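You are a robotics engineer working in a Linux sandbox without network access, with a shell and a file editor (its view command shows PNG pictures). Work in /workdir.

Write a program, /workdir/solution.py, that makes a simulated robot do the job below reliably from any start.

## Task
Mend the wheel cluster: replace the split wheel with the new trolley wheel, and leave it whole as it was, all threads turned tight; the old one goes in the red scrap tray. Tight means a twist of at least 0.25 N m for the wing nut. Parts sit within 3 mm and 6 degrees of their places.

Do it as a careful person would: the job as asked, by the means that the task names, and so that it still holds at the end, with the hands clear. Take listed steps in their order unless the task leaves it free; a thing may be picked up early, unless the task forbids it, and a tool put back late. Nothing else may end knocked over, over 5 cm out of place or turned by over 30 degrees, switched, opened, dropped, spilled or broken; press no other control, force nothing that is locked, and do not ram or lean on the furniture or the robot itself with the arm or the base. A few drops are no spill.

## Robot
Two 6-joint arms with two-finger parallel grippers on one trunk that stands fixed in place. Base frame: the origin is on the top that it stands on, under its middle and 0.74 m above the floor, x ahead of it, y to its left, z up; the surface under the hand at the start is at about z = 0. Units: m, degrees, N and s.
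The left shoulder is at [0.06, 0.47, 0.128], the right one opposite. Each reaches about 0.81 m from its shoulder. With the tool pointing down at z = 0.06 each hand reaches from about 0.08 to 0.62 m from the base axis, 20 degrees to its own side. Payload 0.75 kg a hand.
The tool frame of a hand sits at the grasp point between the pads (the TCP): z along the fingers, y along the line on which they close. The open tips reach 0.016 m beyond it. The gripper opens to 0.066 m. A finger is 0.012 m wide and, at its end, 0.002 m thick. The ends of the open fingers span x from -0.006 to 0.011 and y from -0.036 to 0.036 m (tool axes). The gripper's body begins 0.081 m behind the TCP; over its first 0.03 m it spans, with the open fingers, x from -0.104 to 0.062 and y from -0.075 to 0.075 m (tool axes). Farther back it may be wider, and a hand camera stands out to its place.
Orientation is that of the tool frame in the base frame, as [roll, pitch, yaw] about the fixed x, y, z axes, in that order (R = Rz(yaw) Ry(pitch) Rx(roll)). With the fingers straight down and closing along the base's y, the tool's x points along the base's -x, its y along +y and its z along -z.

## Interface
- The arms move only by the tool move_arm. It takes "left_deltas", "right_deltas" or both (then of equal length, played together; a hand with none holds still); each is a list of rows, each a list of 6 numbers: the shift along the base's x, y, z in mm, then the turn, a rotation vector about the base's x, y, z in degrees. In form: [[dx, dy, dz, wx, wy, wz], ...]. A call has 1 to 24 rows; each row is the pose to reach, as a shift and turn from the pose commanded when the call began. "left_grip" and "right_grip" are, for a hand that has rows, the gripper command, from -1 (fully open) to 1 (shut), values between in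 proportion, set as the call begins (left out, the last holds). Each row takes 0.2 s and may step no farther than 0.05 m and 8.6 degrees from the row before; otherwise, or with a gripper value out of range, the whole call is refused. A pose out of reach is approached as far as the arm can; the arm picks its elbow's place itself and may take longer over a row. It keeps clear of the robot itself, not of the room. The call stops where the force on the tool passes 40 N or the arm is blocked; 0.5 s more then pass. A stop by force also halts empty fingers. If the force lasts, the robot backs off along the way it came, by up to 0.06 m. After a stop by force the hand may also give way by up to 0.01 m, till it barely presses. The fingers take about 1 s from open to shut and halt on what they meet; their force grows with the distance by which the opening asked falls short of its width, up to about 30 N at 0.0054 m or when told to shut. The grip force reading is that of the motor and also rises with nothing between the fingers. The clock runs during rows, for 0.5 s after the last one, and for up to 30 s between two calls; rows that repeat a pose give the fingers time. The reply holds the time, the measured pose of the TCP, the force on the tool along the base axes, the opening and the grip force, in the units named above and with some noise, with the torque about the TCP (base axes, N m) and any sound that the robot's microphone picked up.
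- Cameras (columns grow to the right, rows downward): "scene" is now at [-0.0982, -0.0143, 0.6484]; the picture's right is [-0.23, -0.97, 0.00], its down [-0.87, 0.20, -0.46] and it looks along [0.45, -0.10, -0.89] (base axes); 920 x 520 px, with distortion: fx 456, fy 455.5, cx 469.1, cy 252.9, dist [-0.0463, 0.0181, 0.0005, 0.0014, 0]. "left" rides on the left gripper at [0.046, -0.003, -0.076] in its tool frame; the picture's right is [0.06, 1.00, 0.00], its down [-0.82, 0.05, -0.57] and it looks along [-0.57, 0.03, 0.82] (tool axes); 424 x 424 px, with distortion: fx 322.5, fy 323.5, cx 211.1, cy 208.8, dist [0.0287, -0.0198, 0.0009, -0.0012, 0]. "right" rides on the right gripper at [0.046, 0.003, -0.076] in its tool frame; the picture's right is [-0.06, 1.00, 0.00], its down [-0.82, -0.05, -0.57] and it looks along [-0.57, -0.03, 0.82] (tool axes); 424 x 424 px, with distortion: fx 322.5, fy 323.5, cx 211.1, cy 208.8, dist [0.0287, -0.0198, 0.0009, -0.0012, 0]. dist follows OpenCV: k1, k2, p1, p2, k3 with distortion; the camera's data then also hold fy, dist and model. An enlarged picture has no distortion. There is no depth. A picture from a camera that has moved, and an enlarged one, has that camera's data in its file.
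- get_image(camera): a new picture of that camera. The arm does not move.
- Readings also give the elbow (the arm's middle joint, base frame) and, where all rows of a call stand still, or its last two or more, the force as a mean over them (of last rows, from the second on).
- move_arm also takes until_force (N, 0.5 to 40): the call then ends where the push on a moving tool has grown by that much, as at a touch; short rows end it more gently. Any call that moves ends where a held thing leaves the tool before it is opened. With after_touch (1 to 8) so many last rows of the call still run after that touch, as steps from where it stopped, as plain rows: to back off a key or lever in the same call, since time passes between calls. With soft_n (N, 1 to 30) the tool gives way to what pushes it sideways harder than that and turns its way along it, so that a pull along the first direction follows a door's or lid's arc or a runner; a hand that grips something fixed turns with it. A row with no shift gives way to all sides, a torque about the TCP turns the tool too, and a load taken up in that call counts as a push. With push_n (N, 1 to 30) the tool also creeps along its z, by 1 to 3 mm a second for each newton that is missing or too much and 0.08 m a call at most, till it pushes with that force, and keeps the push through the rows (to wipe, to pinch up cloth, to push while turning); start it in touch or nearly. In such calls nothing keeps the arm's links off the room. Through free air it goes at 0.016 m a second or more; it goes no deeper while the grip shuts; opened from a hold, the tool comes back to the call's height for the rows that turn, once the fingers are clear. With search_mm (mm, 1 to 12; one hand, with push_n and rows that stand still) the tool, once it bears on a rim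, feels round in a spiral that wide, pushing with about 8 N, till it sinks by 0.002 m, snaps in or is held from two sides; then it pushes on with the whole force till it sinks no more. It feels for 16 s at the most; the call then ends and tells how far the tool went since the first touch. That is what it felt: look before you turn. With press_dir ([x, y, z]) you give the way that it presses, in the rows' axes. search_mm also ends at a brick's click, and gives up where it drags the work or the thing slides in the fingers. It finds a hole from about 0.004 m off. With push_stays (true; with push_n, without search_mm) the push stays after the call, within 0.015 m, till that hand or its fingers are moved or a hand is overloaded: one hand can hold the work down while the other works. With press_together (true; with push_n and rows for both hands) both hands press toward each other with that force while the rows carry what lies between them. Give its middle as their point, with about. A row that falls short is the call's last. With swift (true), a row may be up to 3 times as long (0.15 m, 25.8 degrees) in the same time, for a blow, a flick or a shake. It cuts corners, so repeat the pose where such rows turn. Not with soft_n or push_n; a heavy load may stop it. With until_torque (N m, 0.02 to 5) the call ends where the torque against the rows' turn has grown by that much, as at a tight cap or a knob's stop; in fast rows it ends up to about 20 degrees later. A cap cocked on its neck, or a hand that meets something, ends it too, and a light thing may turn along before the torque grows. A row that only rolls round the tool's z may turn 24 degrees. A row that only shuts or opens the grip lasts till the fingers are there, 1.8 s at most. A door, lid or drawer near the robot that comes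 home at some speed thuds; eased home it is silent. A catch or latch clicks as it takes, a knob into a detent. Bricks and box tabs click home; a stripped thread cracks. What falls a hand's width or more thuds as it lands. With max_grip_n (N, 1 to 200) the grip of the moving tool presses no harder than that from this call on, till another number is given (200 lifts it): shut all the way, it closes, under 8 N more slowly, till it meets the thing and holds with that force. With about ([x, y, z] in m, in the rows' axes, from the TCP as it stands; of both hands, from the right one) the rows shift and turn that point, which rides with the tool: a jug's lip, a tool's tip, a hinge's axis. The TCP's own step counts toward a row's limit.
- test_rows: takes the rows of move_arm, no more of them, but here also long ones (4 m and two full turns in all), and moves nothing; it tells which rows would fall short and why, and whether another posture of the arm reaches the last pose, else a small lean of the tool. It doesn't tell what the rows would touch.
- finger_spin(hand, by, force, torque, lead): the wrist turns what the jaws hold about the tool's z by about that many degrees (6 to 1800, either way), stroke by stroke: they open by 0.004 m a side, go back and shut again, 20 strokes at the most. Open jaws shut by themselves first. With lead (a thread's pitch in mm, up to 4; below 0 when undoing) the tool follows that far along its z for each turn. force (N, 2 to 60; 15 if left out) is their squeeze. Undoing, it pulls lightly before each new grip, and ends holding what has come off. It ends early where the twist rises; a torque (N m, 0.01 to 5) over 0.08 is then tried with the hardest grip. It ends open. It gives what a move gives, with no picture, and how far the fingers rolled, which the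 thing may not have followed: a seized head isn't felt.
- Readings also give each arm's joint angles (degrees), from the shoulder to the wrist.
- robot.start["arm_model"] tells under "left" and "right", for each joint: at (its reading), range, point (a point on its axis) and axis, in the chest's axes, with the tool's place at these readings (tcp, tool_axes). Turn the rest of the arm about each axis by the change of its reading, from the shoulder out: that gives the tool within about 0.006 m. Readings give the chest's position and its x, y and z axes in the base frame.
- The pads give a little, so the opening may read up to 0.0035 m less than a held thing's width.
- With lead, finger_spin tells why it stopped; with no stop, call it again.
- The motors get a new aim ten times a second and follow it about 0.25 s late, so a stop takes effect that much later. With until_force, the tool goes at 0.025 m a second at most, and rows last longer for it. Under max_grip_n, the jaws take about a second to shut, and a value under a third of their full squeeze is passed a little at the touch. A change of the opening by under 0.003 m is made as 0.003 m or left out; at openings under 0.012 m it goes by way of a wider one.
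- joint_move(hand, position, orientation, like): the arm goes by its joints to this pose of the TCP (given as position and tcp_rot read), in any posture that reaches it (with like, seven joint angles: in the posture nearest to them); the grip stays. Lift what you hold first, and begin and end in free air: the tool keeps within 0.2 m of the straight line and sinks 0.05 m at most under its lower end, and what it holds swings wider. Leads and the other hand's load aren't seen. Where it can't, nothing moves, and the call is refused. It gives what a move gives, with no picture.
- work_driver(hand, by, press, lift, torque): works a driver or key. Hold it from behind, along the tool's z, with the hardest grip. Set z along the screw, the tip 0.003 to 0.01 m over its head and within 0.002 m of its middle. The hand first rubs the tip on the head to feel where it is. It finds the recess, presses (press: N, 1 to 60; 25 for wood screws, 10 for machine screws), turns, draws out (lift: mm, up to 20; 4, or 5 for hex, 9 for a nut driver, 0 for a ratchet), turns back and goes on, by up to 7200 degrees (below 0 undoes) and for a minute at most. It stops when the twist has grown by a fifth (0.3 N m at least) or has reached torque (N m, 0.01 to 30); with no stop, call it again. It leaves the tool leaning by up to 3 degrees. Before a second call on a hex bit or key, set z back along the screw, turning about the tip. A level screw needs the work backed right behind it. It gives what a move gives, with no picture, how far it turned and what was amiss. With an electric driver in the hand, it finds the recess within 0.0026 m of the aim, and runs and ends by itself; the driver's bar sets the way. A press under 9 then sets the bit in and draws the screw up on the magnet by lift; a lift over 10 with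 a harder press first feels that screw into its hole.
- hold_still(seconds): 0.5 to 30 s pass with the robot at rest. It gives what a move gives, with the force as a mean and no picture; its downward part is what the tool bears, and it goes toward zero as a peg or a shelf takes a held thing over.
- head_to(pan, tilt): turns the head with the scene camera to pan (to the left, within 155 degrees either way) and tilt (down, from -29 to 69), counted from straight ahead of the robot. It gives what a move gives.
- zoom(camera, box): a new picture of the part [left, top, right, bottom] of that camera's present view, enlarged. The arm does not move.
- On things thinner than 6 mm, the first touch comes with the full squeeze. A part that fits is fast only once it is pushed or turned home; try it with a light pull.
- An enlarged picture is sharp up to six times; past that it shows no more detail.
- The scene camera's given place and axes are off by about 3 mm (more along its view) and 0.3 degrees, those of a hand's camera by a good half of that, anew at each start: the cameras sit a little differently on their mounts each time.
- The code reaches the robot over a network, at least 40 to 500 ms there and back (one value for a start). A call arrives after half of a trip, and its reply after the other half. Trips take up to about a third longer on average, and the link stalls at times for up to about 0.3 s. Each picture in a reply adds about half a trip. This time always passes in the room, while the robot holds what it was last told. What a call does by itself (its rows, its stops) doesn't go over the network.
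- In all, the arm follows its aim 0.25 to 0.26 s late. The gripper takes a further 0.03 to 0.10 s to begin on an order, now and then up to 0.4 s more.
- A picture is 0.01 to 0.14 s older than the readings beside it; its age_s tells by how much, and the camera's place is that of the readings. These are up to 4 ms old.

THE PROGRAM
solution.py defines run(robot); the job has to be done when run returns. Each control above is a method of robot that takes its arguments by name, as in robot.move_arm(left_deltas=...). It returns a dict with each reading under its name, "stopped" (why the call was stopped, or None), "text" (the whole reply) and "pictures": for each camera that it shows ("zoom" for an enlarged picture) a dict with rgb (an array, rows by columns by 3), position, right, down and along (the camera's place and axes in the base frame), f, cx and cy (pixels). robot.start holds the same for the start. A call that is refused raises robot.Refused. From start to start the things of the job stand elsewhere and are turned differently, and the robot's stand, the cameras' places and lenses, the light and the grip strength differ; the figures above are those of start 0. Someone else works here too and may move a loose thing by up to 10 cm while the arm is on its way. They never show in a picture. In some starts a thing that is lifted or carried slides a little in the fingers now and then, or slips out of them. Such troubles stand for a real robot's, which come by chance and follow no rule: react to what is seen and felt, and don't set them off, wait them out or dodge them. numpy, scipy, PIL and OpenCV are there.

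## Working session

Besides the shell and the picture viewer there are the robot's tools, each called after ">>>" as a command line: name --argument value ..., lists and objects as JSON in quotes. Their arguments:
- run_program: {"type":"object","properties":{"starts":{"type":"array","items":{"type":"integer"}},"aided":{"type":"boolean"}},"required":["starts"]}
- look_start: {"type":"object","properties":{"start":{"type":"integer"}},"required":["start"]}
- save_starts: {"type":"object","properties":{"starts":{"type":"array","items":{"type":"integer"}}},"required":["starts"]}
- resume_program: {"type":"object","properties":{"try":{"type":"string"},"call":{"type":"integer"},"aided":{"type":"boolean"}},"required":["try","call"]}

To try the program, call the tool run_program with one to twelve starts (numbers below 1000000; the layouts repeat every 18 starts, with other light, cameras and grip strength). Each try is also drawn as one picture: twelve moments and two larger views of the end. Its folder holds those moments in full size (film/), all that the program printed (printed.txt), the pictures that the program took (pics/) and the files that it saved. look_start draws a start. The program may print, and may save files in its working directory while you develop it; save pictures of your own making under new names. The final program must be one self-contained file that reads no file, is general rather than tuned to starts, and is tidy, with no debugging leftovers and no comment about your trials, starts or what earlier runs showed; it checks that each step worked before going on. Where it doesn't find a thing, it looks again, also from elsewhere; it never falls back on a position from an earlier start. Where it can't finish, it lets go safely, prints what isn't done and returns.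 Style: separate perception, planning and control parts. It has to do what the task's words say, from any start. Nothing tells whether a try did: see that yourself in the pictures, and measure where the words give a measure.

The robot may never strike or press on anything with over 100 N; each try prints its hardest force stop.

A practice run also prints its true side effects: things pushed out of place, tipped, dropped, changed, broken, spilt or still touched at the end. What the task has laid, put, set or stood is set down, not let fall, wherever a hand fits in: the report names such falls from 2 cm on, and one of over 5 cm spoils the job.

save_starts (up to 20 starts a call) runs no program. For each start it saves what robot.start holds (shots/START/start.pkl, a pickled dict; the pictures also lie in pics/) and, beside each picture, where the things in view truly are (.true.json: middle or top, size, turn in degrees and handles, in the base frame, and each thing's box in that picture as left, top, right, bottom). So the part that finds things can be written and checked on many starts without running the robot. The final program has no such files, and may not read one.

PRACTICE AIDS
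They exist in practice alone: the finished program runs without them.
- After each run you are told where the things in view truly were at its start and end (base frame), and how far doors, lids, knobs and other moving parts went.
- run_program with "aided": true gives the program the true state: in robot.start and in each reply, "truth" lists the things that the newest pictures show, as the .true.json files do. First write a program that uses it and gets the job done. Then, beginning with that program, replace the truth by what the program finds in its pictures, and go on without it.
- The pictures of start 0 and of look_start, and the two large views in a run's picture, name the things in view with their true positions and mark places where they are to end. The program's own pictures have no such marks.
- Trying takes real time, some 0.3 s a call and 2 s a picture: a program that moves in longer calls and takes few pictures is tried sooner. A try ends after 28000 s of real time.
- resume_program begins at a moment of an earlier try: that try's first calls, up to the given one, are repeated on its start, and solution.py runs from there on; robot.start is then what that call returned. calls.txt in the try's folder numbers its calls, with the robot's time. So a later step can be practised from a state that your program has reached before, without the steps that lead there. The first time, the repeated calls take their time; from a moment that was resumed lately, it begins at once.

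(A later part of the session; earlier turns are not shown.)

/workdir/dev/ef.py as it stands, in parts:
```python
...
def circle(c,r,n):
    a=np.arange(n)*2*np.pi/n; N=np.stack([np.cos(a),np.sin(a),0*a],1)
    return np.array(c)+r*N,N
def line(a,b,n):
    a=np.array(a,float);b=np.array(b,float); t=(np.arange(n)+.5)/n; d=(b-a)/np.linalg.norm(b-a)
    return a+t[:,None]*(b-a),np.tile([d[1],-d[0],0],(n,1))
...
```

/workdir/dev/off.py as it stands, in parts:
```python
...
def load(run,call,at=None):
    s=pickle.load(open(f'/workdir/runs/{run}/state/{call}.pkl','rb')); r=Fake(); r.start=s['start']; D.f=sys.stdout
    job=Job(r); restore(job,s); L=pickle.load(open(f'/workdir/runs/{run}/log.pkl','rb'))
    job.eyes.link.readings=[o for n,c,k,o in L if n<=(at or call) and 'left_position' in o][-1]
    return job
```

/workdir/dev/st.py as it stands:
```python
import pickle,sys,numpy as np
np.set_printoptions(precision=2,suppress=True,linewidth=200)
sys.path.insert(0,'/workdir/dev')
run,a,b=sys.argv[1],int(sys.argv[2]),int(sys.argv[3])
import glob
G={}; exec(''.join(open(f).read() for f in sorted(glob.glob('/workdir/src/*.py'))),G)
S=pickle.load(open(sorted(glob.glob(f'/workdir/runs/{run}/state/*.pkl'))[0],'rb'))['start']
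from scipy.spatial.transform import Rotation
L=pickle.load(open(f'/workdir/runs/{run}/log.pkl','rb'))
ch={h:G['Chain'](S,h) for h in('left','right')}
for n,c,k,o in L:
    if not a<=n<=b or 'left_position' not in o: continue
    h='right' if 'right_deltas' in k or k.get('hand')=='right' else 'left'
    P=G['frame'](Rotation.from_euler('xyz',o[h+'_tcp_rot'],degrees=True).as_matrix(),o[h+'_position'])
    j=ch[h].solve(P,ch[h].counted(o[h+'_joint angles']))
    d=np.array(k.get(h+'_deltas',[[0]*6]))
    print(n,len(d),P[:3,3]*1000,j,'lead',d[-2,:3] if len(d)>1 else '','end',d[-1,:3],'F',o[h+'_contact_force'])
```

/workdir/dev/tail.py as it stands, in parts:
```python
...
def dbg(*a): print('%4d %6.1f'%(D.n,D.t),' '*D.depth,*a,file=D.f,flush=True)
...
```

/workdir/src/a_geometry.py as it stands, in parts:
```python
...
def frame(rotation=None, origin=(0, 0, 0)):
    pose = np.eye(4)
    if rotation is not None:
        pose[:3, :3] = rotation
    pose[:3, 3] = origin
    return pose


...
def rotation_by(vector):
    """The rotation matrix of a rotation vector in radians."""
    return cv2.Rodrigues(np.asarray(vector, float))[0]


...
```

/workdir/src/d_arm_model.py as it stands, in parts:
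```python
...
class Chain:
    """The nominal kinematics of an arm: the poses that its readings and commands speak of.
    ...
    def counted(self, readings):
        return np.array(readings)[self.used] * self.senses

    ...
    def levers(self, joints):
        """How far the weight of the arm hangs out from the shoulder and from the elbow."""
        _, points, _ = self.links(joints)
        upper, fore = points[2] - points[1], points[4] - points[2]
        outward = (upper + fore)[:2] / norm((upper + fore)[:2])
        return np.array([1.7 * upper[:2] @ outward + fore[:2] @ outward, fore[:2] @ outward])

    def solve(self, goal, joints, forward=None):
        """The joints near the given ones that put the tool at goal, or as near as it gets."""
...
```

```bash
cd /workdir; sed -n '80,92p;150,158p' runs/027_start2002/dbg.txt | cut -c1-170;  python3 dev/st.py 027_start2007 195 206 | cut -c1-170; python3 dev/st.py 027_start2001 748 760 | cut -c1-170
```

```text
  87  175.9   turn left wing nut 1 86.0 -> False j6 86.2 M -0.01 open 34.7 z 91.3 F [-0.9  2.1  0.5] truth-est [-0.2 -0.1  0.5] yaw -76.0 tilt 0
  88  177.9   slide (179.8 68.7 96.3 h-165.0 l0.2) -> True [-0.1 -0.2  0.8] F [-0.5  1.2 -1.6]
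  89  180.4   slide (179.8 68.7 103.3 h-165.0 l0.2)  -> True [ 0.6 -0.4  2. ] F [-0.2  0.2 -2.1]
  89  180.4  == take off wing nut 1
  90  180.4  cluster 0.95 377 [-0.4  0.9  1.2] [-0.13, -0.27, -0.15]
  90  180.4  locate 1.00 68 (179.0 68.1 82.3 h14.7 l1.5)
  90  180.4  track_held left -> hold (0.8 0.3 18.0 h-179.4 l1.3) (179.0 68.1 82.3 h14.7 l1.5)truth-est [0.  0.4 0.7] yaw -76.0 tilt 0
  92  194.2  travel left (340.5 410.3 18.0 h-104.7 l1.3) -> (339.6 411.0 60.9 h-104.6 l1.6)
  93  194.2  locate 0.99 68 (339.1 411.1 42.5 h75.0 l0.8)
  93  194.2  track_held left -> hold (0.5 0.3 18.4 h-179.5 l0.9) (339.1 411.1 42.5 h75.0 l0.8)truth-est [4.5 0.3 0.5] yaw -16.0 tilt 1
  93  194.2  put left (340.0 410.0 0.0 h0.0 l0.0) (340.4 410.1 18.4 h-104.6 l0.9)
  99  205.4   slide (340.4 410.1 18.4 h-104.6 l0.9) -> True [ 0.3 -0.2 -0.5] F [-1.1 -0.6  2.4]
 101  208.9   travel left (341.2 409.7 18.8 h-104.4 l0.9) 0.1 -> (341.6 409.0 60.6 h-104.3 l0.9)
 166  347.1   slide (269.5 120.8 103.0 h-149.8 l0.4)  -> True [-0.6  0.7  0.5] F [-0.2 -0.6 -1.3]
 166  347.1  == take off wing nut 2
 167  347.1  cluster 0.96 254 [-0.8  1.1 -0.6] [0.19, -0.09, -0.09]
 167  347.1  locate 0.94 64 (269.8 119.0 84.5 h30.6 l0.8)
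 167  347.1  track_held left -> hold (1.1 0.3 18.4 h179.7 l0.6) (269.8 119.0 84.5 h30.6 l0.8)truth-est [ 0.1 -0.2 -0.5] yaw -60.0 tilt 0
 169  362.4  travel left (400.5 390.8 18.5 h-104.7 l0.6) -> (402.5 390.8 61.3 h-104.7 l0.5)
 170  362.4  locate 1.00 68 (402.0 390.1 42.7 h75.8 l0.1)
 170  362.4  track_held left -> hold (1.0 0.3 18.6 h179.5 l0.5) (402.0 390.1 42.7 h75.8 l0.1)truth-est [2.7 0.5 0.3] yaw -15.0 tilt 1
 170  362.4  put left (400.0 390.0 0.0 h0.0 l0.0) (400.5 390.7 18.6 h-104.7 l0.5)
195 5 [271.8  16.2 110.3] [65.09 31.56 66.59 -0.22 82.99 61.77] lead [ -1.73   0.5  -16.4 ] end [-0.09 -0.19 -5.78] F [-3.3, 7.3, -2.5]
196 8 [271.6  15.7  85.1] [65.13 32.63 69.63 -0.23 78.87 61.73] lead [  0.45   1.94 -36.33] end [  0.42  -0.37 -25.5 ] F [-0.7, 0.6, -1.3]
197 4 [271.7  16.5  82.8] [65.1  32.66 70.03 -0.27 78.53 61.81] lead [0.64 2.22 4.91] end [ 0.15  0.55 -0.48] F [-0.2, 0.5, -1.8]
198 4 [272.   16.4  83.5] [65.09 32.57 70.05 -0.31 78.47 61.81] lead [1.11 0.83 8.99] end [0.15 0.28 0.45] F [1.4, -4.0, 0.4]
199 4 [271.5  17.4  82.7] [65.1  32.54 70.26 -0.32 78.51 61.82] lead [1.26 0.48 7.53] end [0.08 0.36 0.13] F [-0.2, -1.3, -2.8]
200 4 [271.7  18.2  83.5] [65.02 32.47 70.24 -0.28 78.74 61.73] lead [ 1.76 -0.87  3.76] end [ 0.02  0.28 -0.  ] F [-1.2, 0.3, -1.9]
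201 4 [271.8  18.   84. ] [65.02 32.49 70.1  -0.28 78.86 61.73] lead [ 1.   -2.98 -5.16] end [ 0.13 -0.43  0.42] F [-1.8, 1.9, -1.5]
202 4 [272.3  16.6  85.9] [65.02 32.49 69.73 -0.23 78.92 61.72] lead [ 1.04 -2.96 -4.79] end [ 0.15 -0.32 -0.02] F [0.4, -0.3, -0.4]
203 4 [271.4  18.2  81.6] [65.   32.5  70.55 -0.14 78.36 61.78] lead [ -1.22   2.12 -11.8 ] end [-0.09  0.19 -0.62] F [4.1, -10.6, 1.3]
204 4 [271.4  17.8  82.4] [65.02 32.54 70.33 -0.15 78.54 61.5 ] lead [ 0.17 -1.56 -2.66] end [ 0.19 -0.41  0.95] F [-2.7, 4.9, -3.3]
205 4 [272.3  15.9  85.9] [65.01 32.49 69.72 -0.13 78.75 61.5 ] lead [ 0.96 -1.61  3.74] end [ 0.26 -0.24  0.61] F [3.3, -8.2, 1.2]
206 4 [272.   18.8  82.8] [65.01 32.44 70.42 -0.41 78.63 61.96] lead [ -0.98   2.14 -11.01] end [-0.06  0.48 -0.64] F [-4.5, 6.8, -3.3]
748 7 [265.1  11.2  97.9] [ 64.19  31.1   69.84   4.41  78.52 -83.34] lead [ 0.22 -1.15 15.26] end [-0.28  0.12  5.06] F [1.3, -2.2, -1.5]
750 4 [264.4  10.5  99.2] [ 64.33  31.14  69.53   4.31  78.81 -83.25] lead [ 0.21 -2.99 -9.92] end [ 0.27 -0.66 -1.25] F [-2.4, 6.9, -2.6]
751 4 [264.9   8.9  96. ] [ 64.37  31.46  69.6    4.28  78.19 -82.93] lead [  0.92   1.79 -14.02] end [ 0.42 -0.29 -0.58] F [4.6, -8.7, 2.4]
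752 4 [265.    9.7  99.1] [ 64.38  30.98  69.81   4.14  78.18 -82.98] lead [ 0.9   1.03 11.59] end [-0.12  0.23  0.68] F [2.9, -5.8, 1.2]
753 4 [265.    9.6  96.3] [ 64.37  31.34  69.75   4.18  78.18 -83.02] lead [ 1.47  0.22 -9.22] end [ 0.16  0.44 -1.03] F [0.5, -1.6, -0.8]
754 4 [265.7  10.1  96.6] [ 64.22  31.36  69.66   4.3   78.35 -83.18] lead [ 1.77 -0.75 13.31] end [0.16 0.1  0.56] F [-0.1, 1.0, -2.0]
755 4 [264.2  10.4  99.8] [ 64.37  30.96  69.71   4.28  78.6  -83.21] lead [-0.42 -1.92 13.38] end [-0.11 -0.11  0.45] F [0.5, -2.6, -1.9]
756 4 [264.3  10.6  98. ] [ 64.34  31.14  69.75   4.31  78.56 -83.06] lead [ 2.48 -1.69 -8.26] end [ 0.34 -0.02 -0.83] F [0.6, -1.5, 0.0]
757 4 [265.5   8.4  97.5] [ 64.34  31.55  69.15   4.28  78.55 -82.94] lead [ 2.75 -2.04 -7.58] end [ 0.39 -0.35 -0.1 ] F [1.7, -4.3, 0.1]
758 4 [265.9   9.7  96.2] [ 64.26  31.47  69.53   4.2   78.36 -83.02] lead [0.81 1.93 7.5 ] end [-0.03  0.56  0.07] F [4.4, -9.0, 2.4]
759 4 [265.2   9.6  95.7] [ 64.34  31.39  69.77   4.19  78.12 -83.25] lead [-1.66  1.69  8.25] end [-0.12  0.09  0.6 ] F [4.7, -10.6, 1.3]
760 4 [268.   10.2  98.3] [ 63.95  31.33  69.37   4.38  78.47 -83.54] lead [ 1.5  -1.05 13.28] end [ 0.05 -0.32  0.82] F [3.6, -6.5, 0.2]
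```

```bash
cd /workdir; cat > dev/settles.py <<'EOF'
import re,glob,sys,numpy as np
for pre in sys.argv[1:]:
    R={}; per=[]
    for f in sorted(glob.glob(f'/workdir/runs/{pre}*/dbg.txt')):
        last=0; a=[]; land=[]; k=0
        for l in open(f):
            m=re.match(r'\s*(\d+)\s+[\d.]+\s+(.*)',l)
            if not m: continue
            n=int(m[1]); t=m[2]
            if t.startswith('settle') or t.startswith('!! settle'): a.append(n-last)
            last=n
        per.append(np.mean(a)); R.setdefault('a',[]).extend(a)
    a=np.array(R['a']); print(pre,len(a),'mean %.2f'%a.mean(),'>=8: %.3f'%(a>=8).mean(),'11: %.3f'%(a>=11).mean(),np.round(per,1))
EOF
python3 dev/settles.py 020 021 027; f=runs/027_start2004/dbg.txt; n=$(grep -n '!!' $f | head -1 | cut -d: -f1); sed -n "$((n-120)),$((n+1))p" $f | grep "slide\|track_held" | grep -A1 "slide" | grep -v "^--" | awk 'NR%4<3' | cut -c1-150 | tail -24
```

```text
020 380 mean 2.88 >=8: 0.000 11: 0.000 [3.  2.5 2.6 3.  3.  3.2]
021 912 mean 2.20 >=8: 0.012 11: 0.002 [2.4 2.4 2.  2.4 1.5 2.4 1.7 2.3 2.1 2.2 2.4 2.4]
027 918 mean 2.60 >=8: 0.032 11: 0.008 [3.1 3.2 1.7 2.1 3.  2.3 3.  2.4 2.4 1.9 2.3 2.9]
 482 1081.6   track_held left -> hold (3.3 -0.2 17.5 h-179.8 l2.7) (180.0 62.1 80.9 h17.9 l0.3)truth-est [-0.3 -0.2  0.1] yaw -72.0 tilt 2
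 486 1089.5   slide (183.5 62.1 92.6 h-162.0 l2.7) -> True [-0.   1.3 -0.7] F [ 1.5 -5.7  2.3]
 487 1089.5   track_held left -> hold (3.4 -0.2 17.3 h-179.8 l2.7) (181.0 60.3 75.6 h18.0 l0.2)truth-est [-0.3 -0.4  0.4] yaw -72.0 tilt 1
 490 1094.0   track_held left -> hold (3.4 -0.2 17.4 h-179.9 l2.8) (179.9 61.2 79.1 h18.1 l0.2)truth-est [-0.2 -0.3 -0.1] yaw -72.0 tilt 1
 495 1103.4   slide (183.5 62.6 92.5 h-161.9 l2.8) -> True [ 0.1 -1.7  0.1] F [ 0.1 -0.7  0.7]
 496 1103.4   track_held left -> hold (3.4 -0.2 17.2 h-179.9 l2.7) (180.5 63.6 74.9 h18.1 l0.2)truth-est [ 0.3 -0.8  0.1] yaw -72.0 tilt 1
 500 1109.5   track_held left -> hold (3.3 -0.1 17.4 h-179.8 l2.6) (181.3 61.8 79.8 h18.0 l0.3)truth-est [-0.5  0.1  0.2] yaw -72.0 tilt 2
 504 1117.6   slide (183.5 62.1 92.5 h-161.8 l2.6) -> True [ 0.1 -1.   1.3] F [-1.2  3.6 -3.9]
 505 1117.6   track_held left -> hold (3.3 -0.2 17.4 h-179.9 l2.6) (180.7 62.7 74.1 h18.0 l0.1)truth-est [ 0.1 -0.8 -0.1] yaw -72.0 tilt 1
 509 1123.7   track_held left -> hold (3.3 -0.2 17.3 h-179.7 l2.8) (180.6 62.2 80.5 h18.2 l0.1)truth-est [ 0.2 -0.4  0.5] yaw -71.0 tilt 1
 516 1136.4   slide (183.6 61.8 92.4 h-161.7 l2.8) -> True [ 0.3  0.9 -0.5] F [ 0.9 -1.8 -1.6]
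 517 1136.4   track_held left -> hold (3.3 -0.2 17.3 h-179.8 l2.7) (180.6 60.2 75.5 h18.4 l0.1)truth-est [ 0.1 -0.4  0.5] yaw -71.0 tilt 1
 519 1139.3   track_held left -> hold (3.3 -0.2 17.4 h-179.7 l2.7) (180.7 61.2 81.6 h18.2 l0.4)truth-est [ 0.  -0.4  0.4] yaw -71.0 tilt 2
 523 1147.1   slide (183.6 62.3 92.4 h-161.6 l2.7) -> True [-0.5 -1.9 -0. ] F [-0.1  3.1 -2. ]
 524 1147.1   track_held left -> hold (3.3 -0.2 17.3 h-179.9 l2.5) (181.5 63.6 74.9 h18.1 l0.2)truth-est [ 0.2 -0.7  0.1] yaw -72.0 tilt 1
 526 1150.1   track_held left -> hold (3.3 -0.2 17.4 h-179.9 l2.7) (180.9 61.2 81.0 h18.3 l0.1)truth-est [-0.2 -0.4  1. ] yaw -71.0 tilt 1
 532 1161.5   slide (183.3 61.8 92.4 h-161.7 l2.7) -> True [-0.6  1.  -0.9] F [ 0.  -0.2 -0.9]
 533 1161.5   track_held left -> hold (3.3 -0.2 17.2 h-179.7 l2.7) (181.3 60.4 76.4 h18.0 l0.3)truth-est [-0.5 -0.5  0.6] yaw -72.0 tilt 1
 537 1167.4   track_held left -> hold (3.3 -0.2 17.3 h-179.8 l2.7) (180.6 61.1 80.5 h18.2 l0.2)truth-est [ 0.2 -0.2  0.5] yaw -71.0 tilt 1
 547 1184.9   slide (183.2 62.2 92.4 h-161.6 l2.7) -> True [-0.4 -0.6  0.7] F [ 0.   2.4 -2. ]
 548 1184.9   track_held left -> hold (3.4 -0.2 17.2 h-179.9 l2.7) (180.9 62.5 74.3 h18.2 l0.3)truth-est [-0.2 -0.7  0.7] yaw -72.0 tilt 1
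 555 1195.9   track_held left -> hold (3.3 -0.2 17.2 h-179.9 l2.6) (180.5 62.1 80.6 h18.4 l0.2)truth-est [ 0.3 -0.2  0.4] yaw -71.0 tilt 1
 566 1215.3   slide (183.2 62.1 92.3 h-161.7 l2.6) -> True [-0.9  1.3  0. ] F [ 0.9 -2.4  0. ]
 567 1215.3   track_held left -> hold (3.4 -0.2 16.9 h-179.8 l2.8) (181.1 60.3 75.2 h18.0 l0.1)truth-est [-0.3 -0.5  0.8] yaw -72.0 tilt 1
```

```bash
cd /workdir; f=runs/027_start2011/dbg.txt; n=$(grep -n '!!' $f | head -1 | cut -d: -f1); sed -n "$((n-12)),\$p" $f | grep -v "cluster\|locate" | cut -c1-170 | sed 's/truth-est//; s/wing nut //' | head -48
```

```text
 806 1518.6   turn left 3 80.2 -> False j6 80.0 M 0.07 open 36.3 z 85.5 F [-2.5  5.1 -0.6]  [ 0.   0.4 -0.5] yaw -74.0 tilt 0
 807 1519.4   turn left 3 65.8 -> False j6 65.5 M 0.11 open 36.3 z 85.5 F [0.3 0.  1.8]  [ 0.   0.4 -0.4] yaw -89.0 tilt 0
 808 1520.1   turn left 3 52.5 -> False j6 52.3 M 0.17 open 36.3 z 85.6 F [0.5 0.2 3.2]  [ 0.   0.4 -0.4] yaw -102.0 tilt 0
 809 1520.9   turn left 3 41.3 -> False j6 41.5 M 0.26 open 36.3 z 85.6 F [-0.7  0.7  1.9]  [ 0.   0.4 -0.3] yaw -113.0 tilt 0
 810 1521.7   turn left 3 33.5 -> False j6 34.3 M 0.37 open 36.3 z 85.6 F [-1.3 -0.4  0.4]  [ 0.   0.4 -0.3] yaw -120.0 tilt 0
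 811 1522.5   turn left 3 30.0 -> False j6 30.8 M 0.43 open 36.3 z 85.6 F [-3.9  5.2 -0.5]  [ 0.   0.4 -0.3] yaw -123.0 tilt 0
 812 1523.2   turn left 3 27.8 -> False j6 28.4 M 0.39 open 36.3 z 85.7 F [-4.5  8.5  0.1]  [ 0.   0.4 -0.3] yaw -124.0 tilt 0
 813 1524.0   turn left 3 25.4 -> False j6 26.2 M 0.45 open 36.3 z 85.7 F [-3.9  7.4  0.6]  [ 0.   0.4 -0.3] yaw -125.0 tilt 0
 814 1524.8   turn left 3 23.2 -> False j6 24.1 M 0.42 open 36.3 z 85.7 F [-1.9  4.8 -0.4]  [ 0.   0.4 -0.3] yaw -126.0 tilt 0
 815 1525.6   turn left 3 21.1 -> False j6 21.7 M 0.35 open 36.1 z 85.7 F [ 0.9 -1.   0.4]  [ 0.   0.4 -0.3] yaw -126.0 tilt 0
 816 1526.4   turn left 3 17.9 -> False j6 18.3 M 0.24 open 36.0 z 85.7 F [ 1.1 -2.7  1.9]  [ 0.   0.4 -0.3] yaw -126.0 tilt 0
 817 1527.1   turn left 3 11.5 -> False j6 11.3 M 0.22 open 34.9 z 85.6 F [ 2.1 -7.2  2.1]  [ 0.   0.4 -0.2] yaw -126.0 tilt 0
 818 1528.1   !! turn left 3 2.3 Trouble the fingers slipped off its wings
 819 1529.3  == tighten 3
 819 1529.3  screw_down 3
 820 1531.5   travel left (269.5 11.8 83.9 h117.0 l0.0) 0.1 -> (269.2 11.5 114.8 h116.9 l0.2)
 821 1531.5   track left 3 -> (269.7 12.3 65.2 h-28.4 l0.0) [-0.2 -0.2 -0.2] yaw -118.0 tilt 0
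 822 1534.6   travel left (269.7 12.3 83.9 h151.6 l0.0) 0.1 -> (269.3 13.0 114.6 h151.7 l0.0)
 823 1534.6   track left 3 -> (269.8 11.8 65.2 h-28.3 l0.0) [-0.3  0.4 -0.2] yaw -118.0 tilt 0
 825 1537.8   settle (269.8 11.8 108.9 h151.7 l0.0) 0.0 -> [-0.6  0.7 -1.2]
 828 1543.0   settle (269.8 11.8 83.9 h151.7 l0.0) -> [-0.1 -0.6  0.9]
 829 1544.0   shut  -> 34.7
 830 1544.7   turn left 3 27.9 -> False j6 28.9 M 0.47 open 34.7 z 82.9 F [-0.2 -0.9  1. ]  [-0.3  0.4 -0.2] yaw -126.0 tilt 0
 831 1545.5   turn left 3 25.9 -> False j6 27.2 M 0.53 open 34.7 z 82.9 F [ 0.7 -4.2  0.7]  [-0.3  0.4 -0.2] yaw -128.0 tilt 0
 833 1548.8   travel left (270.5 12.2 83.1 h139.7 l0.3) 0.1 -> (271.0 12.0 114.2 h139.6 l0.4)
 834 1548.8   track left 3 -> (269.7 12.2 65.2 h-37.8 l0.0) [-0.2 -0.1 -0.2] yaw -128.0 tilt 0
 836 1556.6  travel left (270.0 460.0 290.0 h180.0 l0.0) -> (270.9 460.0 288.3 h-179.8 l0.2)
 836 1556.6  END real 1278 cpu 119
```

```bash
cd /workdir; cat > /tmp/fr.py <<'EOF'
import pickle,glob,sys,numpy as np
np.set_printoptions(precision=2,suppress=True,linewidth=200)
N=np.array([0.11,1.06,0.42,0.05,0.15,0.11])
for run in sorted(glob.glob(f'/workdir/runs/{sys.argv[1]}*')):
    F=np.array([pickle.load(open(f,'rb'))['arms'][0]['own']['friction'] for f in sorted(glob.glob(run+'/state/*.pkl'),key=lambda f:int(f.split('/')[-1][:-4]))[3:]])
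    print(run[-4:],np.median(F,0)/N,'sd',F.std(0)/N)
EOF
python3 /tmp/fr.py 021; echo; python3 /tmp/fr.py 027; python3 dev/st.py 027_start2004 483 524 | cut -c1-150
```

```text
t198 [1.6  0.94 1.19 1.03 1.91 1.63] sd [0.24 0.07 0.19 0.54 0.63 0.55]
t200 [1.11 1.03 1.08 1.56 1.35 1.33] sd [0.39 0.07 0.17 0.67 0.59 0.62]
t201 [1.3  0.94 1.08 1.47 1.48 1.72] sd [0.14 0.06 0.16 0.6  0.56 0.59]
t203 [1.1  0.94 1.12 2.38 1.42 0.83] sd [0.32 0.08 0.18 0.63 0.63 0.48]
t205 [1.   1.06 0.83 1.6  1.46 1.67] sd [0.17 0.08 0.14 0.77 0.66 0.67]
t207 [1.04 0.92 1.04 1.62 1.22 1.08] sd [0.3  0.05 0.19 0.5  0.69 0.48]
t209 [1.3  1.1  0.77 1.89 0.67 1.62] sd [0.24 0.04 0.18 0.73 0.43 0.45]
t210 [1.35 1.01 1.03 0.7  1.15 1.23] sd [0.18 0.07 0.15 0.53 0.51 0.62]
t211 [0.72 0.93 0.92 0.74 1.49 1.65] sd [0.28 0.06 0.21 0.47 0.82 0.6 ]
t212 [1.17 0.9  0.76 2.26 1.24 0.88] sd [0.31 0.09 0.23 0.87 0.42 0.44]
t213 [1.23 1.16 0.48 1.23 0.48 0.54] sd [0.2  0.09 0.16 0.21 0.36 0.43]
t215 [0.9  1.11 0.58 1.48 0.6  1.59] sd [0.16 0.07 0.19 0.47 0.49 0.4 ]

2000 [1.09 1.03 1.05 1.15 1.14 0.92] sd [0.2  0.06 0.13 0.26 0.25 0.24]
2001 [1.22 0.95 1.18 1.1  1.23 1.12] sd [0.18 0.08 0.21 0.28 0.21 0.26]
2002 [1.07 1.04 0.92 0.89 0.96 0.7 ] sd [0.16 0.03 0.13 0.26 0.24 0.13]
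2003 [0.88 0.94 1.05 1.02 1.23 1.07] sd [0.21 0.08 0.14 0.27 0.22 0.26]
2004 [1.31 1.04 1.06 1.1  1.1  1.24] sd [0.16 0.09 0.17 0.24 0.24 0.22]
2005 [0.99 1.07 0.86 0.97 1.1  1.15] sd [0.2  0.08 0.13 0.24 0.18 0.18]
2006 [1.13 1.05 1.05 1.04 1.16 1.  ] sd [0.23 0.08 0.16 0.23 0.26 0.24]
2007 [1.11 0.92 1.02 1.   1.15 1.07] sd [0.21 0.07 0.17 0.22 0.2  0.24]
2008 [1.03 0.93 1.05 1.12 1.04 1.19] sd [0.19 0.09 0.12 0.26 0.2  0.2 ]
2009 [0.95 1.1  0.81 0.95 1.05 1.27] sd [0.18 0.09 0.11 0.22 0.2  0.24]
2010 [1.26 0.99 1.11 1.06 1.28 1.05] sd [0.17 0.07 0.13 0.23 0.23 0.24]
2011 [1.1  0.93 0.93 1.09 1.18 1.28] sd [0.21 0.08 0.19 0.25 0.23 0.2 ]
483 4 [172.9  59.1 100.2] [73.4  16.18 93.27  2.85 69.85 95.68] lead [  0.8    1.66 -11.4 ] end [ 0.6  -0.07 -1.5 ] F [0.5, -1.4, -1.4]
484 4 [173.5  59.  100.2] [73.28 16.22 93.21  2.96 69.86 95.52] lead [ 1.03  0.91 -8.33] end [ 0.26  0.2  -0.28] F [1.2, -3.4, 0.0]
485 4 [173.5  59.5  99.9] [73.31 16.23 93.26  2.87 69.92 95.47] lead [ -0.77   2.58 -10.27] end [-0.06  0.11 -0.18] F [0.6, -2.6, -0.1]
486 6 [173.7  58.3  96.3] [73.29 16.6  93.44  2.97 69.25 95.59] lead [ -0.06   1.66 -14.33] end [ 0.11 -0.09 -4.16] F [1.5, -5.7, 2.3]
488 7 [172.6  59.8  99.1] [73.44 16.37 93.21  2.79 70.12 95.83] lead [-0.98 -1.34 15.52] end [-0.56  0.18  5.3 ] F [-0.6, 5.9, -4.1]
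489 4 [172.5  59.1  99.6] [73.44 16.38 93.1   2.88 70.11 95.9 ] lead [ 1.22 -1.08 10.24] end [0. 0. 0.] F [0.9, -2.1, -0.7]
491 4 [173.3  58.6  99.9] [73.37 16.3  93.15  2.85 69.84 95.74] lead [1.34 1.81 6.24] end [ 0.3   0.64 -0.83] F [0.7, -0.2, -0.9]
492 4 [173.6  59.6 100.1] [73.42 16.28 93.14  2.56 70.11 95.9 ] lead [-0.05  2.31  6.79] end [-0.03  0.6  -0.16] F [-0.1, 2.8, -3.1]
493 4 [172.9  59.2  99.8] [73.4  16.25 93.25  2.86 69.9  95.76] lead [0.13 2.07 6.62] end [-0.44  0.5  -0.25] F [1.8, -6.8, 0.2]
494 4 [173.3  60.1  99.4] [73.3  16.26 93.32  2.89 70.02 95.75] lead [0.54 2.04 6.68] end [ 0.13  0.36 -0.11] F [0.8, -3.8, 0.6]
495 6 [173.2  61.7  95.4] [73.24 16.3  94.06  2.91 69.33 95.65] lead [ -1.29   2.06 -15.74] end [ 0.29 -0.07 -3.93] F [0.1, -0.7, 0.7]
497 7 [173.6  61.1 103.2] [73.3  15.5  93.68  2.71 69.83 95.83] lead [-0.49 -1.85 17.01] end [-0.16  0.29  5.11] F [-0.5, -0.5, 0.3]
498 4 [173.4  61.3  99.1] [73.28 16.15 93.54  2.79 70.02 95.76] lead [-0.85 -1.7  -6.87] end [-0. -0.  0.] F [0.2, 1.7, -1.4]
499 4 [173.8  59.9 100.5] [73.35 16.14 93.27  2.65 70.01 95.89] lead [-0.45 -2.74 10.33] end [-0.08 -0.4   0.64] F [0.2, -2.7, -0.9]
501 4 [173.4  60.6  98.8] [73.32 16.16 93.58  2.77 69.76 95.8 ] lead [  0.43   1.85 -12.44] end [ 0.13 -0.41 -0.86] F [1.8, -6.6, 0.1]
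502 4 [173.1  61.8  99. ] [73.19 16.16 93.54  3.03 70.18 95.59] lead [ 1.2  -1.26 -6.61] end [-0.15  0.17 -0.14] F [1.1, -2.3, -1.0]
503 4 [173.5  59.7 100.4] [73.21 16.14 93.3   3.08 69.95 95.5 ] lead [ 0.17 -3.88 -5.6 ] end [ 0.13 -0.85  0.49] F [1.0, -0.9, -0.9]
504 7 [173.4  60.6  94.5] [73.22 16.49 93.97  3.01 69.13 95.59] lead [ -1.58   2.52 -16.23] end [ 0.12 -0.16 -4.02] F [-1.2, 3.6, -3.9]
506 7 [173.6  59.1 101.8] [73.31 16.11 93.05  2.85 70.14 95.7 ] lead [-0.35 -2.6  16.91] end [-0.22  0.05  4.58] F [1.4, -6.7, 0.8]
507 4 [172.4  62.4  98.1] [73.3  16.15 93.75  2.94 70.09 95.92] lead [ -0.58   3.34 -12.21] end [-0.  0. -0.] F [-0.5, 5.1, -3.5]
508 4 [173.   60.1 101.1] [73.29 16.13 93.18  2.99 70.27 95.92] lead [ 1.09 -2.46 -6.34] end [ 0.34 -1.16  0.93] F [-1.5, 3.2, -2.4]
510 4 [173.6  58.8 100.4] [73.32 16.37 92.95  2.87 70.17 95.89] lead [ 0.99 -2.75 -8.39] end [ 0.03 -0.6  -1.  ] F [-0.2, 5.0, -2.6]
511 4 [173.5  58.6  98.3] [73.33 16.66 92.94  2.9  70.09 95.87] lead [ -0.15   3.2  -12.36] end [-0.06  0.19 -0.32] F [-0.1, -0.3, -1.4]
512 4 [172.8  58.3 100.9] [73.35 16.31 92.95  3.07 70.11 95.96] lead [-0.06  2.66  7.6 ] end [-0.2   0.09  0.54] F [1.5, -5.2, 0.1]
513 4 [172.8  58.7  99.4] [73.37 16.46 93.02  2.99 70.09 95.99] lead [  0.48   3.89 -12.24] end [ 0.21  0.36 -0.52] F [-0.4, 1.1, -3.2]
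514 4 [172.1  58.7  99.7] [73.36 16.46 92.97  3.21 70.22 95.91] lead [0.95 1.27 6.71] end [0.24 0.23 0.09] F [-0.2, 1.6, -2.8]
515 4 [173.2  59.1  98.8] [73.31 16.39 93.24  2.98 69.85 95.83] lead [0.98 2.24 3.68] end [0.28 0.03 0.  ] F [1.6, -5.4, 0.2]
516 6 [173.1  58.3  96.2] [73.35 16.68 93.33  2.99 69.45 96.15] lead [  0.45   1.92 -15.03] end [ 0.33 -0.54 -3.56] F [0.9, -1.8, -1.6]
518 7 [173.3  59.3 102. ] [73.35 16.04 93.11  2.84 70.13 96.03] lead [ 0.3  -1.42 16.6 ] end [-0.36  0.35  5.04] F [-0.5, 3.9, -2.4]
520 4 [173.3  58.5  98.5] [73.36 16.59 93.01  2.89 69.99 96.01] lead [  0.72   2.72 -12.79] end [ 0.46  0.33 -1.33] F [-0.2, 2.0, -2.8]
521 4 [173.   60.5  99.6] [73.23 16.08 93.55  3.09 69.84 95.82] lead [0.19 3.21 6.78] end [0.09 0.52 0.34] F [-1.1, 4.9, -2.3]
522 4 [173.4  60.1  99.8] [73.25 16.17 93.38  2.98 69.93 95.87] lead [ 1.18 -1.25 -6.6 ] end [ 0.21 -0.29 -0.08] F [-0.5, 0.1, -1.4]
523 6 [174.1  61.6  95.4] [73.08 16.36 93.99  3.02 69.35 95.55] lead [  0.13   1.95 -15.21] end [ 0.18 -0.28 -4.17] F [-0.1, 3.1, -2.0]
```

```bash
cd /workdir; sed -i "s/if t.startswith('settle') or t.startswith('!! settle'): a.append/if 'settle' in t[:10] and ') 0.0' not in t: a.append/" dev/settles.py; python3 dev/settles.py 021 027; grep -n "def test\|def fit" dev/*.py | head; ls dev
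```

```text
021 392 mean 2.68 >=8: 0.010 11: 0.000 [3.3 2.8 2.5 3.1 1.8 3.1 2.2 2.6 2.6 2.3 2.7 2.9]
027 371 mean 3.29 >=8: 0.043 11: 0.008 [3.8 3.8 2.1 2.6 3.9 3.2 4.  3.  3.  2.2 2.8 4.2]
dev/ba1.py:36:def fit(v,M,mod,mask,reaches=(12,8,5,3,2,2)):
dev/ba2.py:7:def fit(make,x0,sig,rounds=(4,3,2,2)):
__pycache__
an1.py
an2.py
an3.py
ba1.py
ba2.py
base.py
cal003.pkl
cal008.pkl
cam.py
carve.py
dbg.py
drop.py
ef.py
exp.py
fing.py
kin.py
land.py
lander.py
lg.py
off.py
ov1.py
ov2.py
ov3.py
pred.py
pred2.py
ramp.py
rect.py
sc.py
settles.py
src_old
st.py
t1.py
t10.py
t11.py
t12.py
t13.py
t14.py
t2.py
t3.py
t4.py
tail.py
tight.py
v8.py
```

```bash
cd /workdir; cat > dev/jr.py <<'EOF'
import pickle,sys,glob,numpy as np
np.set_printoptions(precision=2,suppress=True,linewidth=200)
G={}; exec(''.join(open(f).read() for f in sorted(glob.glob('/workdir/src/*.py'))),G); globals().update({k:G[k] for k in 'Chain frame rotation_by Rotation'.split()})
out={}
for run in sorted(sum((glob.glob(f'/workdir/runs/{p}*') for p in sys.argv[1:]),[])):
    S=pickle.load(open(sorted(glob.glob(run+'/state/*.pkl'))[0],'rb'))['start']; L=pickle.load(open(run+'/log.pkl','rb'))
    h='left'; ch=Chain(S,h); aim=None; q=None; rec=[]
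    for n,c,k,o in L:
        if 'left_position' not in o: continue
        P=frame(Rotation.from_euler('xyz',o[h+'_tcp_rot'],degrees=True).as_matrix(),o[h+'_position'])
        if c=='joint_move' and k['hand']==h: aim=frame(Rotation.from_euler('xyz',k['orientation'],degrees=True).as_matrix(),k['position'])
        if c not in('move_arm','joint_move') : continue
        q1=ch.solve(P,ch.counted(o[h+'_joint angles']))
        if c=='move_arm' and h+'_deltas' in k:
            if o['stopped']: aim=None
            elif aim is not None:
                d=np.array(k[h+'_deltas']); R=[frame(rotation_by(np.radians(r[3:]))@aim[:3,:3],aim[:3,3]+r[:3]/1000) for r in d[-2:]]
                if len(d)>=4:
                    sag=np.zeros(6); sag[1:3]=np.array([2.7,.58])*ch.levers(q1)
                    rec.append(np.r_[n,len(d),q,q1,ch.solve(R[0],q1)+sag,ch.solve(R[1],q1)+sag])
                aim=R[-1]
        q=q1
    out[run[-13:]]=np.array(rec)
pickle.dump(out,open('/tmp/jr.pkl','wb'))
EOF
python3 dev/jr.py 021 027; cat > /tmp/p.py <<'EOF'
import pickle,numpy as np,cv2
D=pickle.load(open('/tmp/jr.pkl','rb')); ims=[]
for key in list(D)[12:][:8:2]+[list(D)[3]]:
    A=D[key]; row=[]
    for j in (0,1,2,4):
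        q0,q1,le,ho=A[:,2+j],A[:,8+j],A[:,14+j],A[:,20+j]; m=(A[:,1]<=8)&(abs(le-ho)>.02)
        im=np.full((240,300,3),255,np.uint8); sc=[300,70,110,0,200][j]
        cv2.line(im,(0,120),(300,120),(200,200,200)); cv2.line(im,(150,0),(150,240),(200,200,200))
        for a,b,n in zip((le-q0)[m],(le-q1)[m],A[m,1]): cv2.circle(im,(int(150+np.clip(a*sc*.7,-148,148)),int(120-b*sc)),1,(200,0,0) if n==4 else (0,0,220),-1)
        cv2.putText(im,f'{key[-4:]} j{j+1}',(3,14),0,.45,(0,0,0)); row.append(im)
    ims.append(np.hstack(row))
cv2.imwrite('/workdir/view/a.png',np.vstack(ims))
EOF
python3 /tmp/p.py
```

```text
(no output)
```

View /workdir/view/a.png

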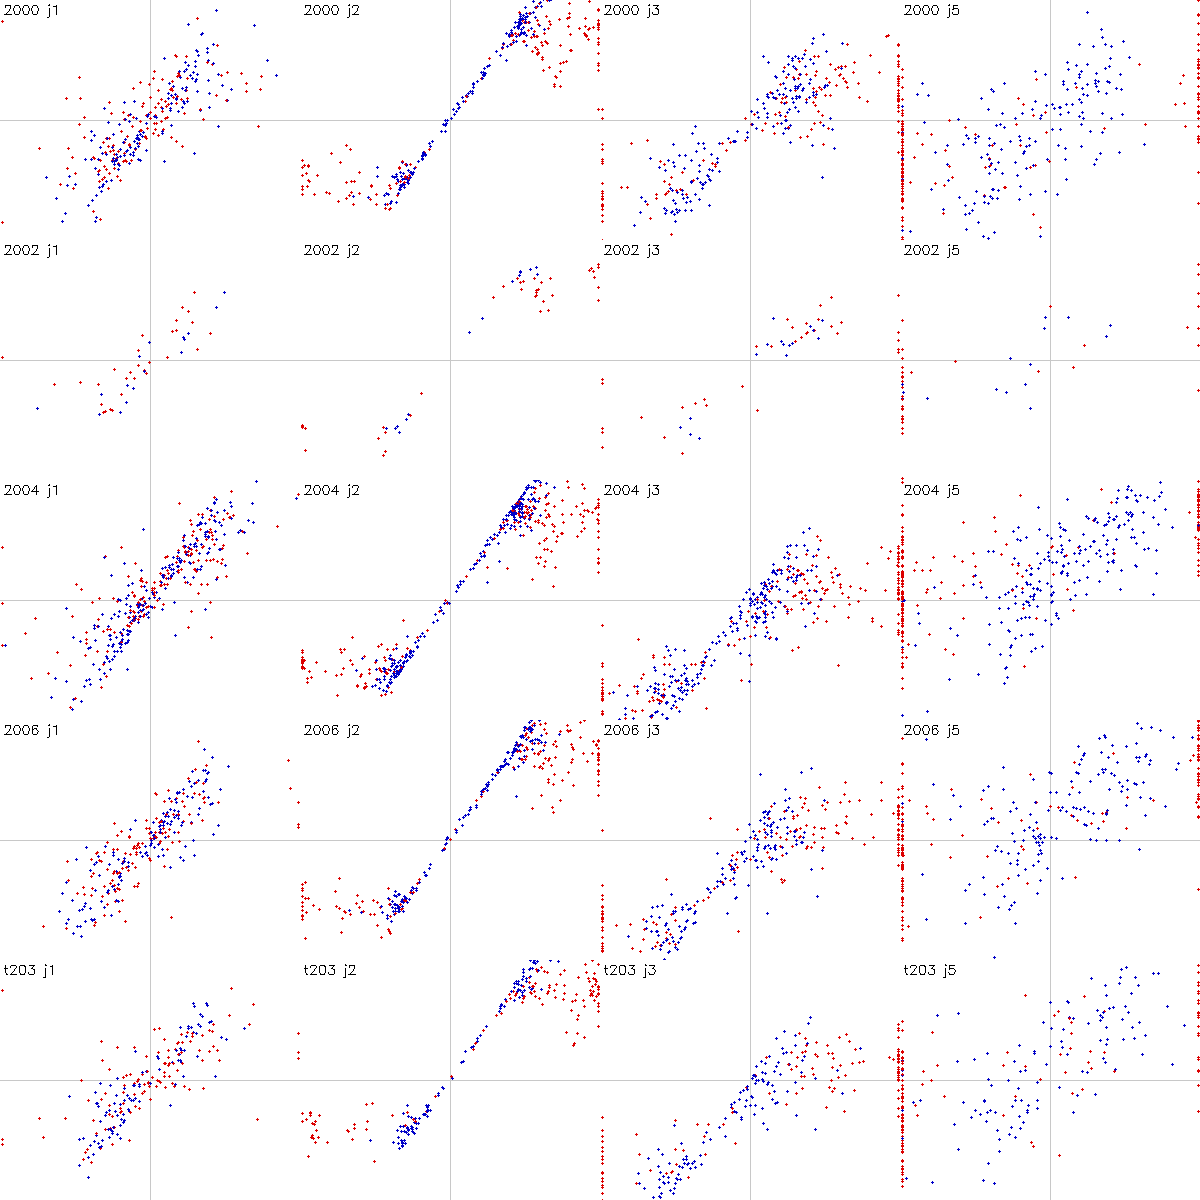

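```bash
cd /workdir; cat > /tmp/p.py <<'EOF'
import pickle,numpy as np,itertools
np.set_printoptions(precision=3,suppress=True,linewidth=200)
D=pickle.load(open('/tmp/jr.pkl','rb')); N=np.array([0.11,1.06,0.42,0.05,0.15,0.11])
def ev(gb,gf,lo=.3,hi=3):
    E=[[] for _ in range(6)]
    for A in D.values():
        b=np.zeros(6); f=N.copy()
        for r in A:
            q0,q1,le,ho=r[2:8],r[8:14],r[14:20],r[20:26]; s=np.sign(le-ho)
            tgt=le-s*f-b            # where the model says it stops
            pred=np.where(s*(tgt-q0)>0,tgt,q0)
            e=np.clip(q1-pred,-.6,.6); act=(s*(tgt-q0)>0)|(s*(q1-q0)>.08)
            for j in range(6):
                if r[1]<=8: E[j].append(e[j])
            e=np.clip(q1-tgt,-.6,.6)*act
            b=b-gb*e; f=np.clip(f-gf*s*e,lo*N,hi*N)
    return np.array([np.sqrt(np.mean(np.square(e))) for e in E])
for gb,gf in [(.4,.18),(.3,.18),(.3,.05),(.2,.1),(.2,.03),(.1,.03),(.05,.03),(.5,.03),(.7,.03)]: print(gb,gf,ev(gb,gf))
EOF
python3 /tmp/p.py
```

```text
0.4 0.18 [0.082 0.186 0.216 0.104 0.196 0.188]
0.3 0.18 [0.081 0.184 0.212 0.102 0.192 0.185]
0.3 0.05 [0.08  0.184 0.205 0.102 0.189 0.184]
0.2 0.1 [0.08  0.183 0.204 0.101 0.187 0.182]
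0.2 0.03 [0.08  0.186 0.201 0.101 0.186 0.181]
0.1 0.03 [0.079 0.191 0.199 0.101 0.184 0.179]
0.05 0.03 [0.079 0.196 0.2   0.1   0.184 0.179]
0.5 0.03 [0.082 0.19  0.212 0.105 0.197 0.189]
0.7 0.03 [0.085 0.197 0.222 0.109 0.206 0.195]
```

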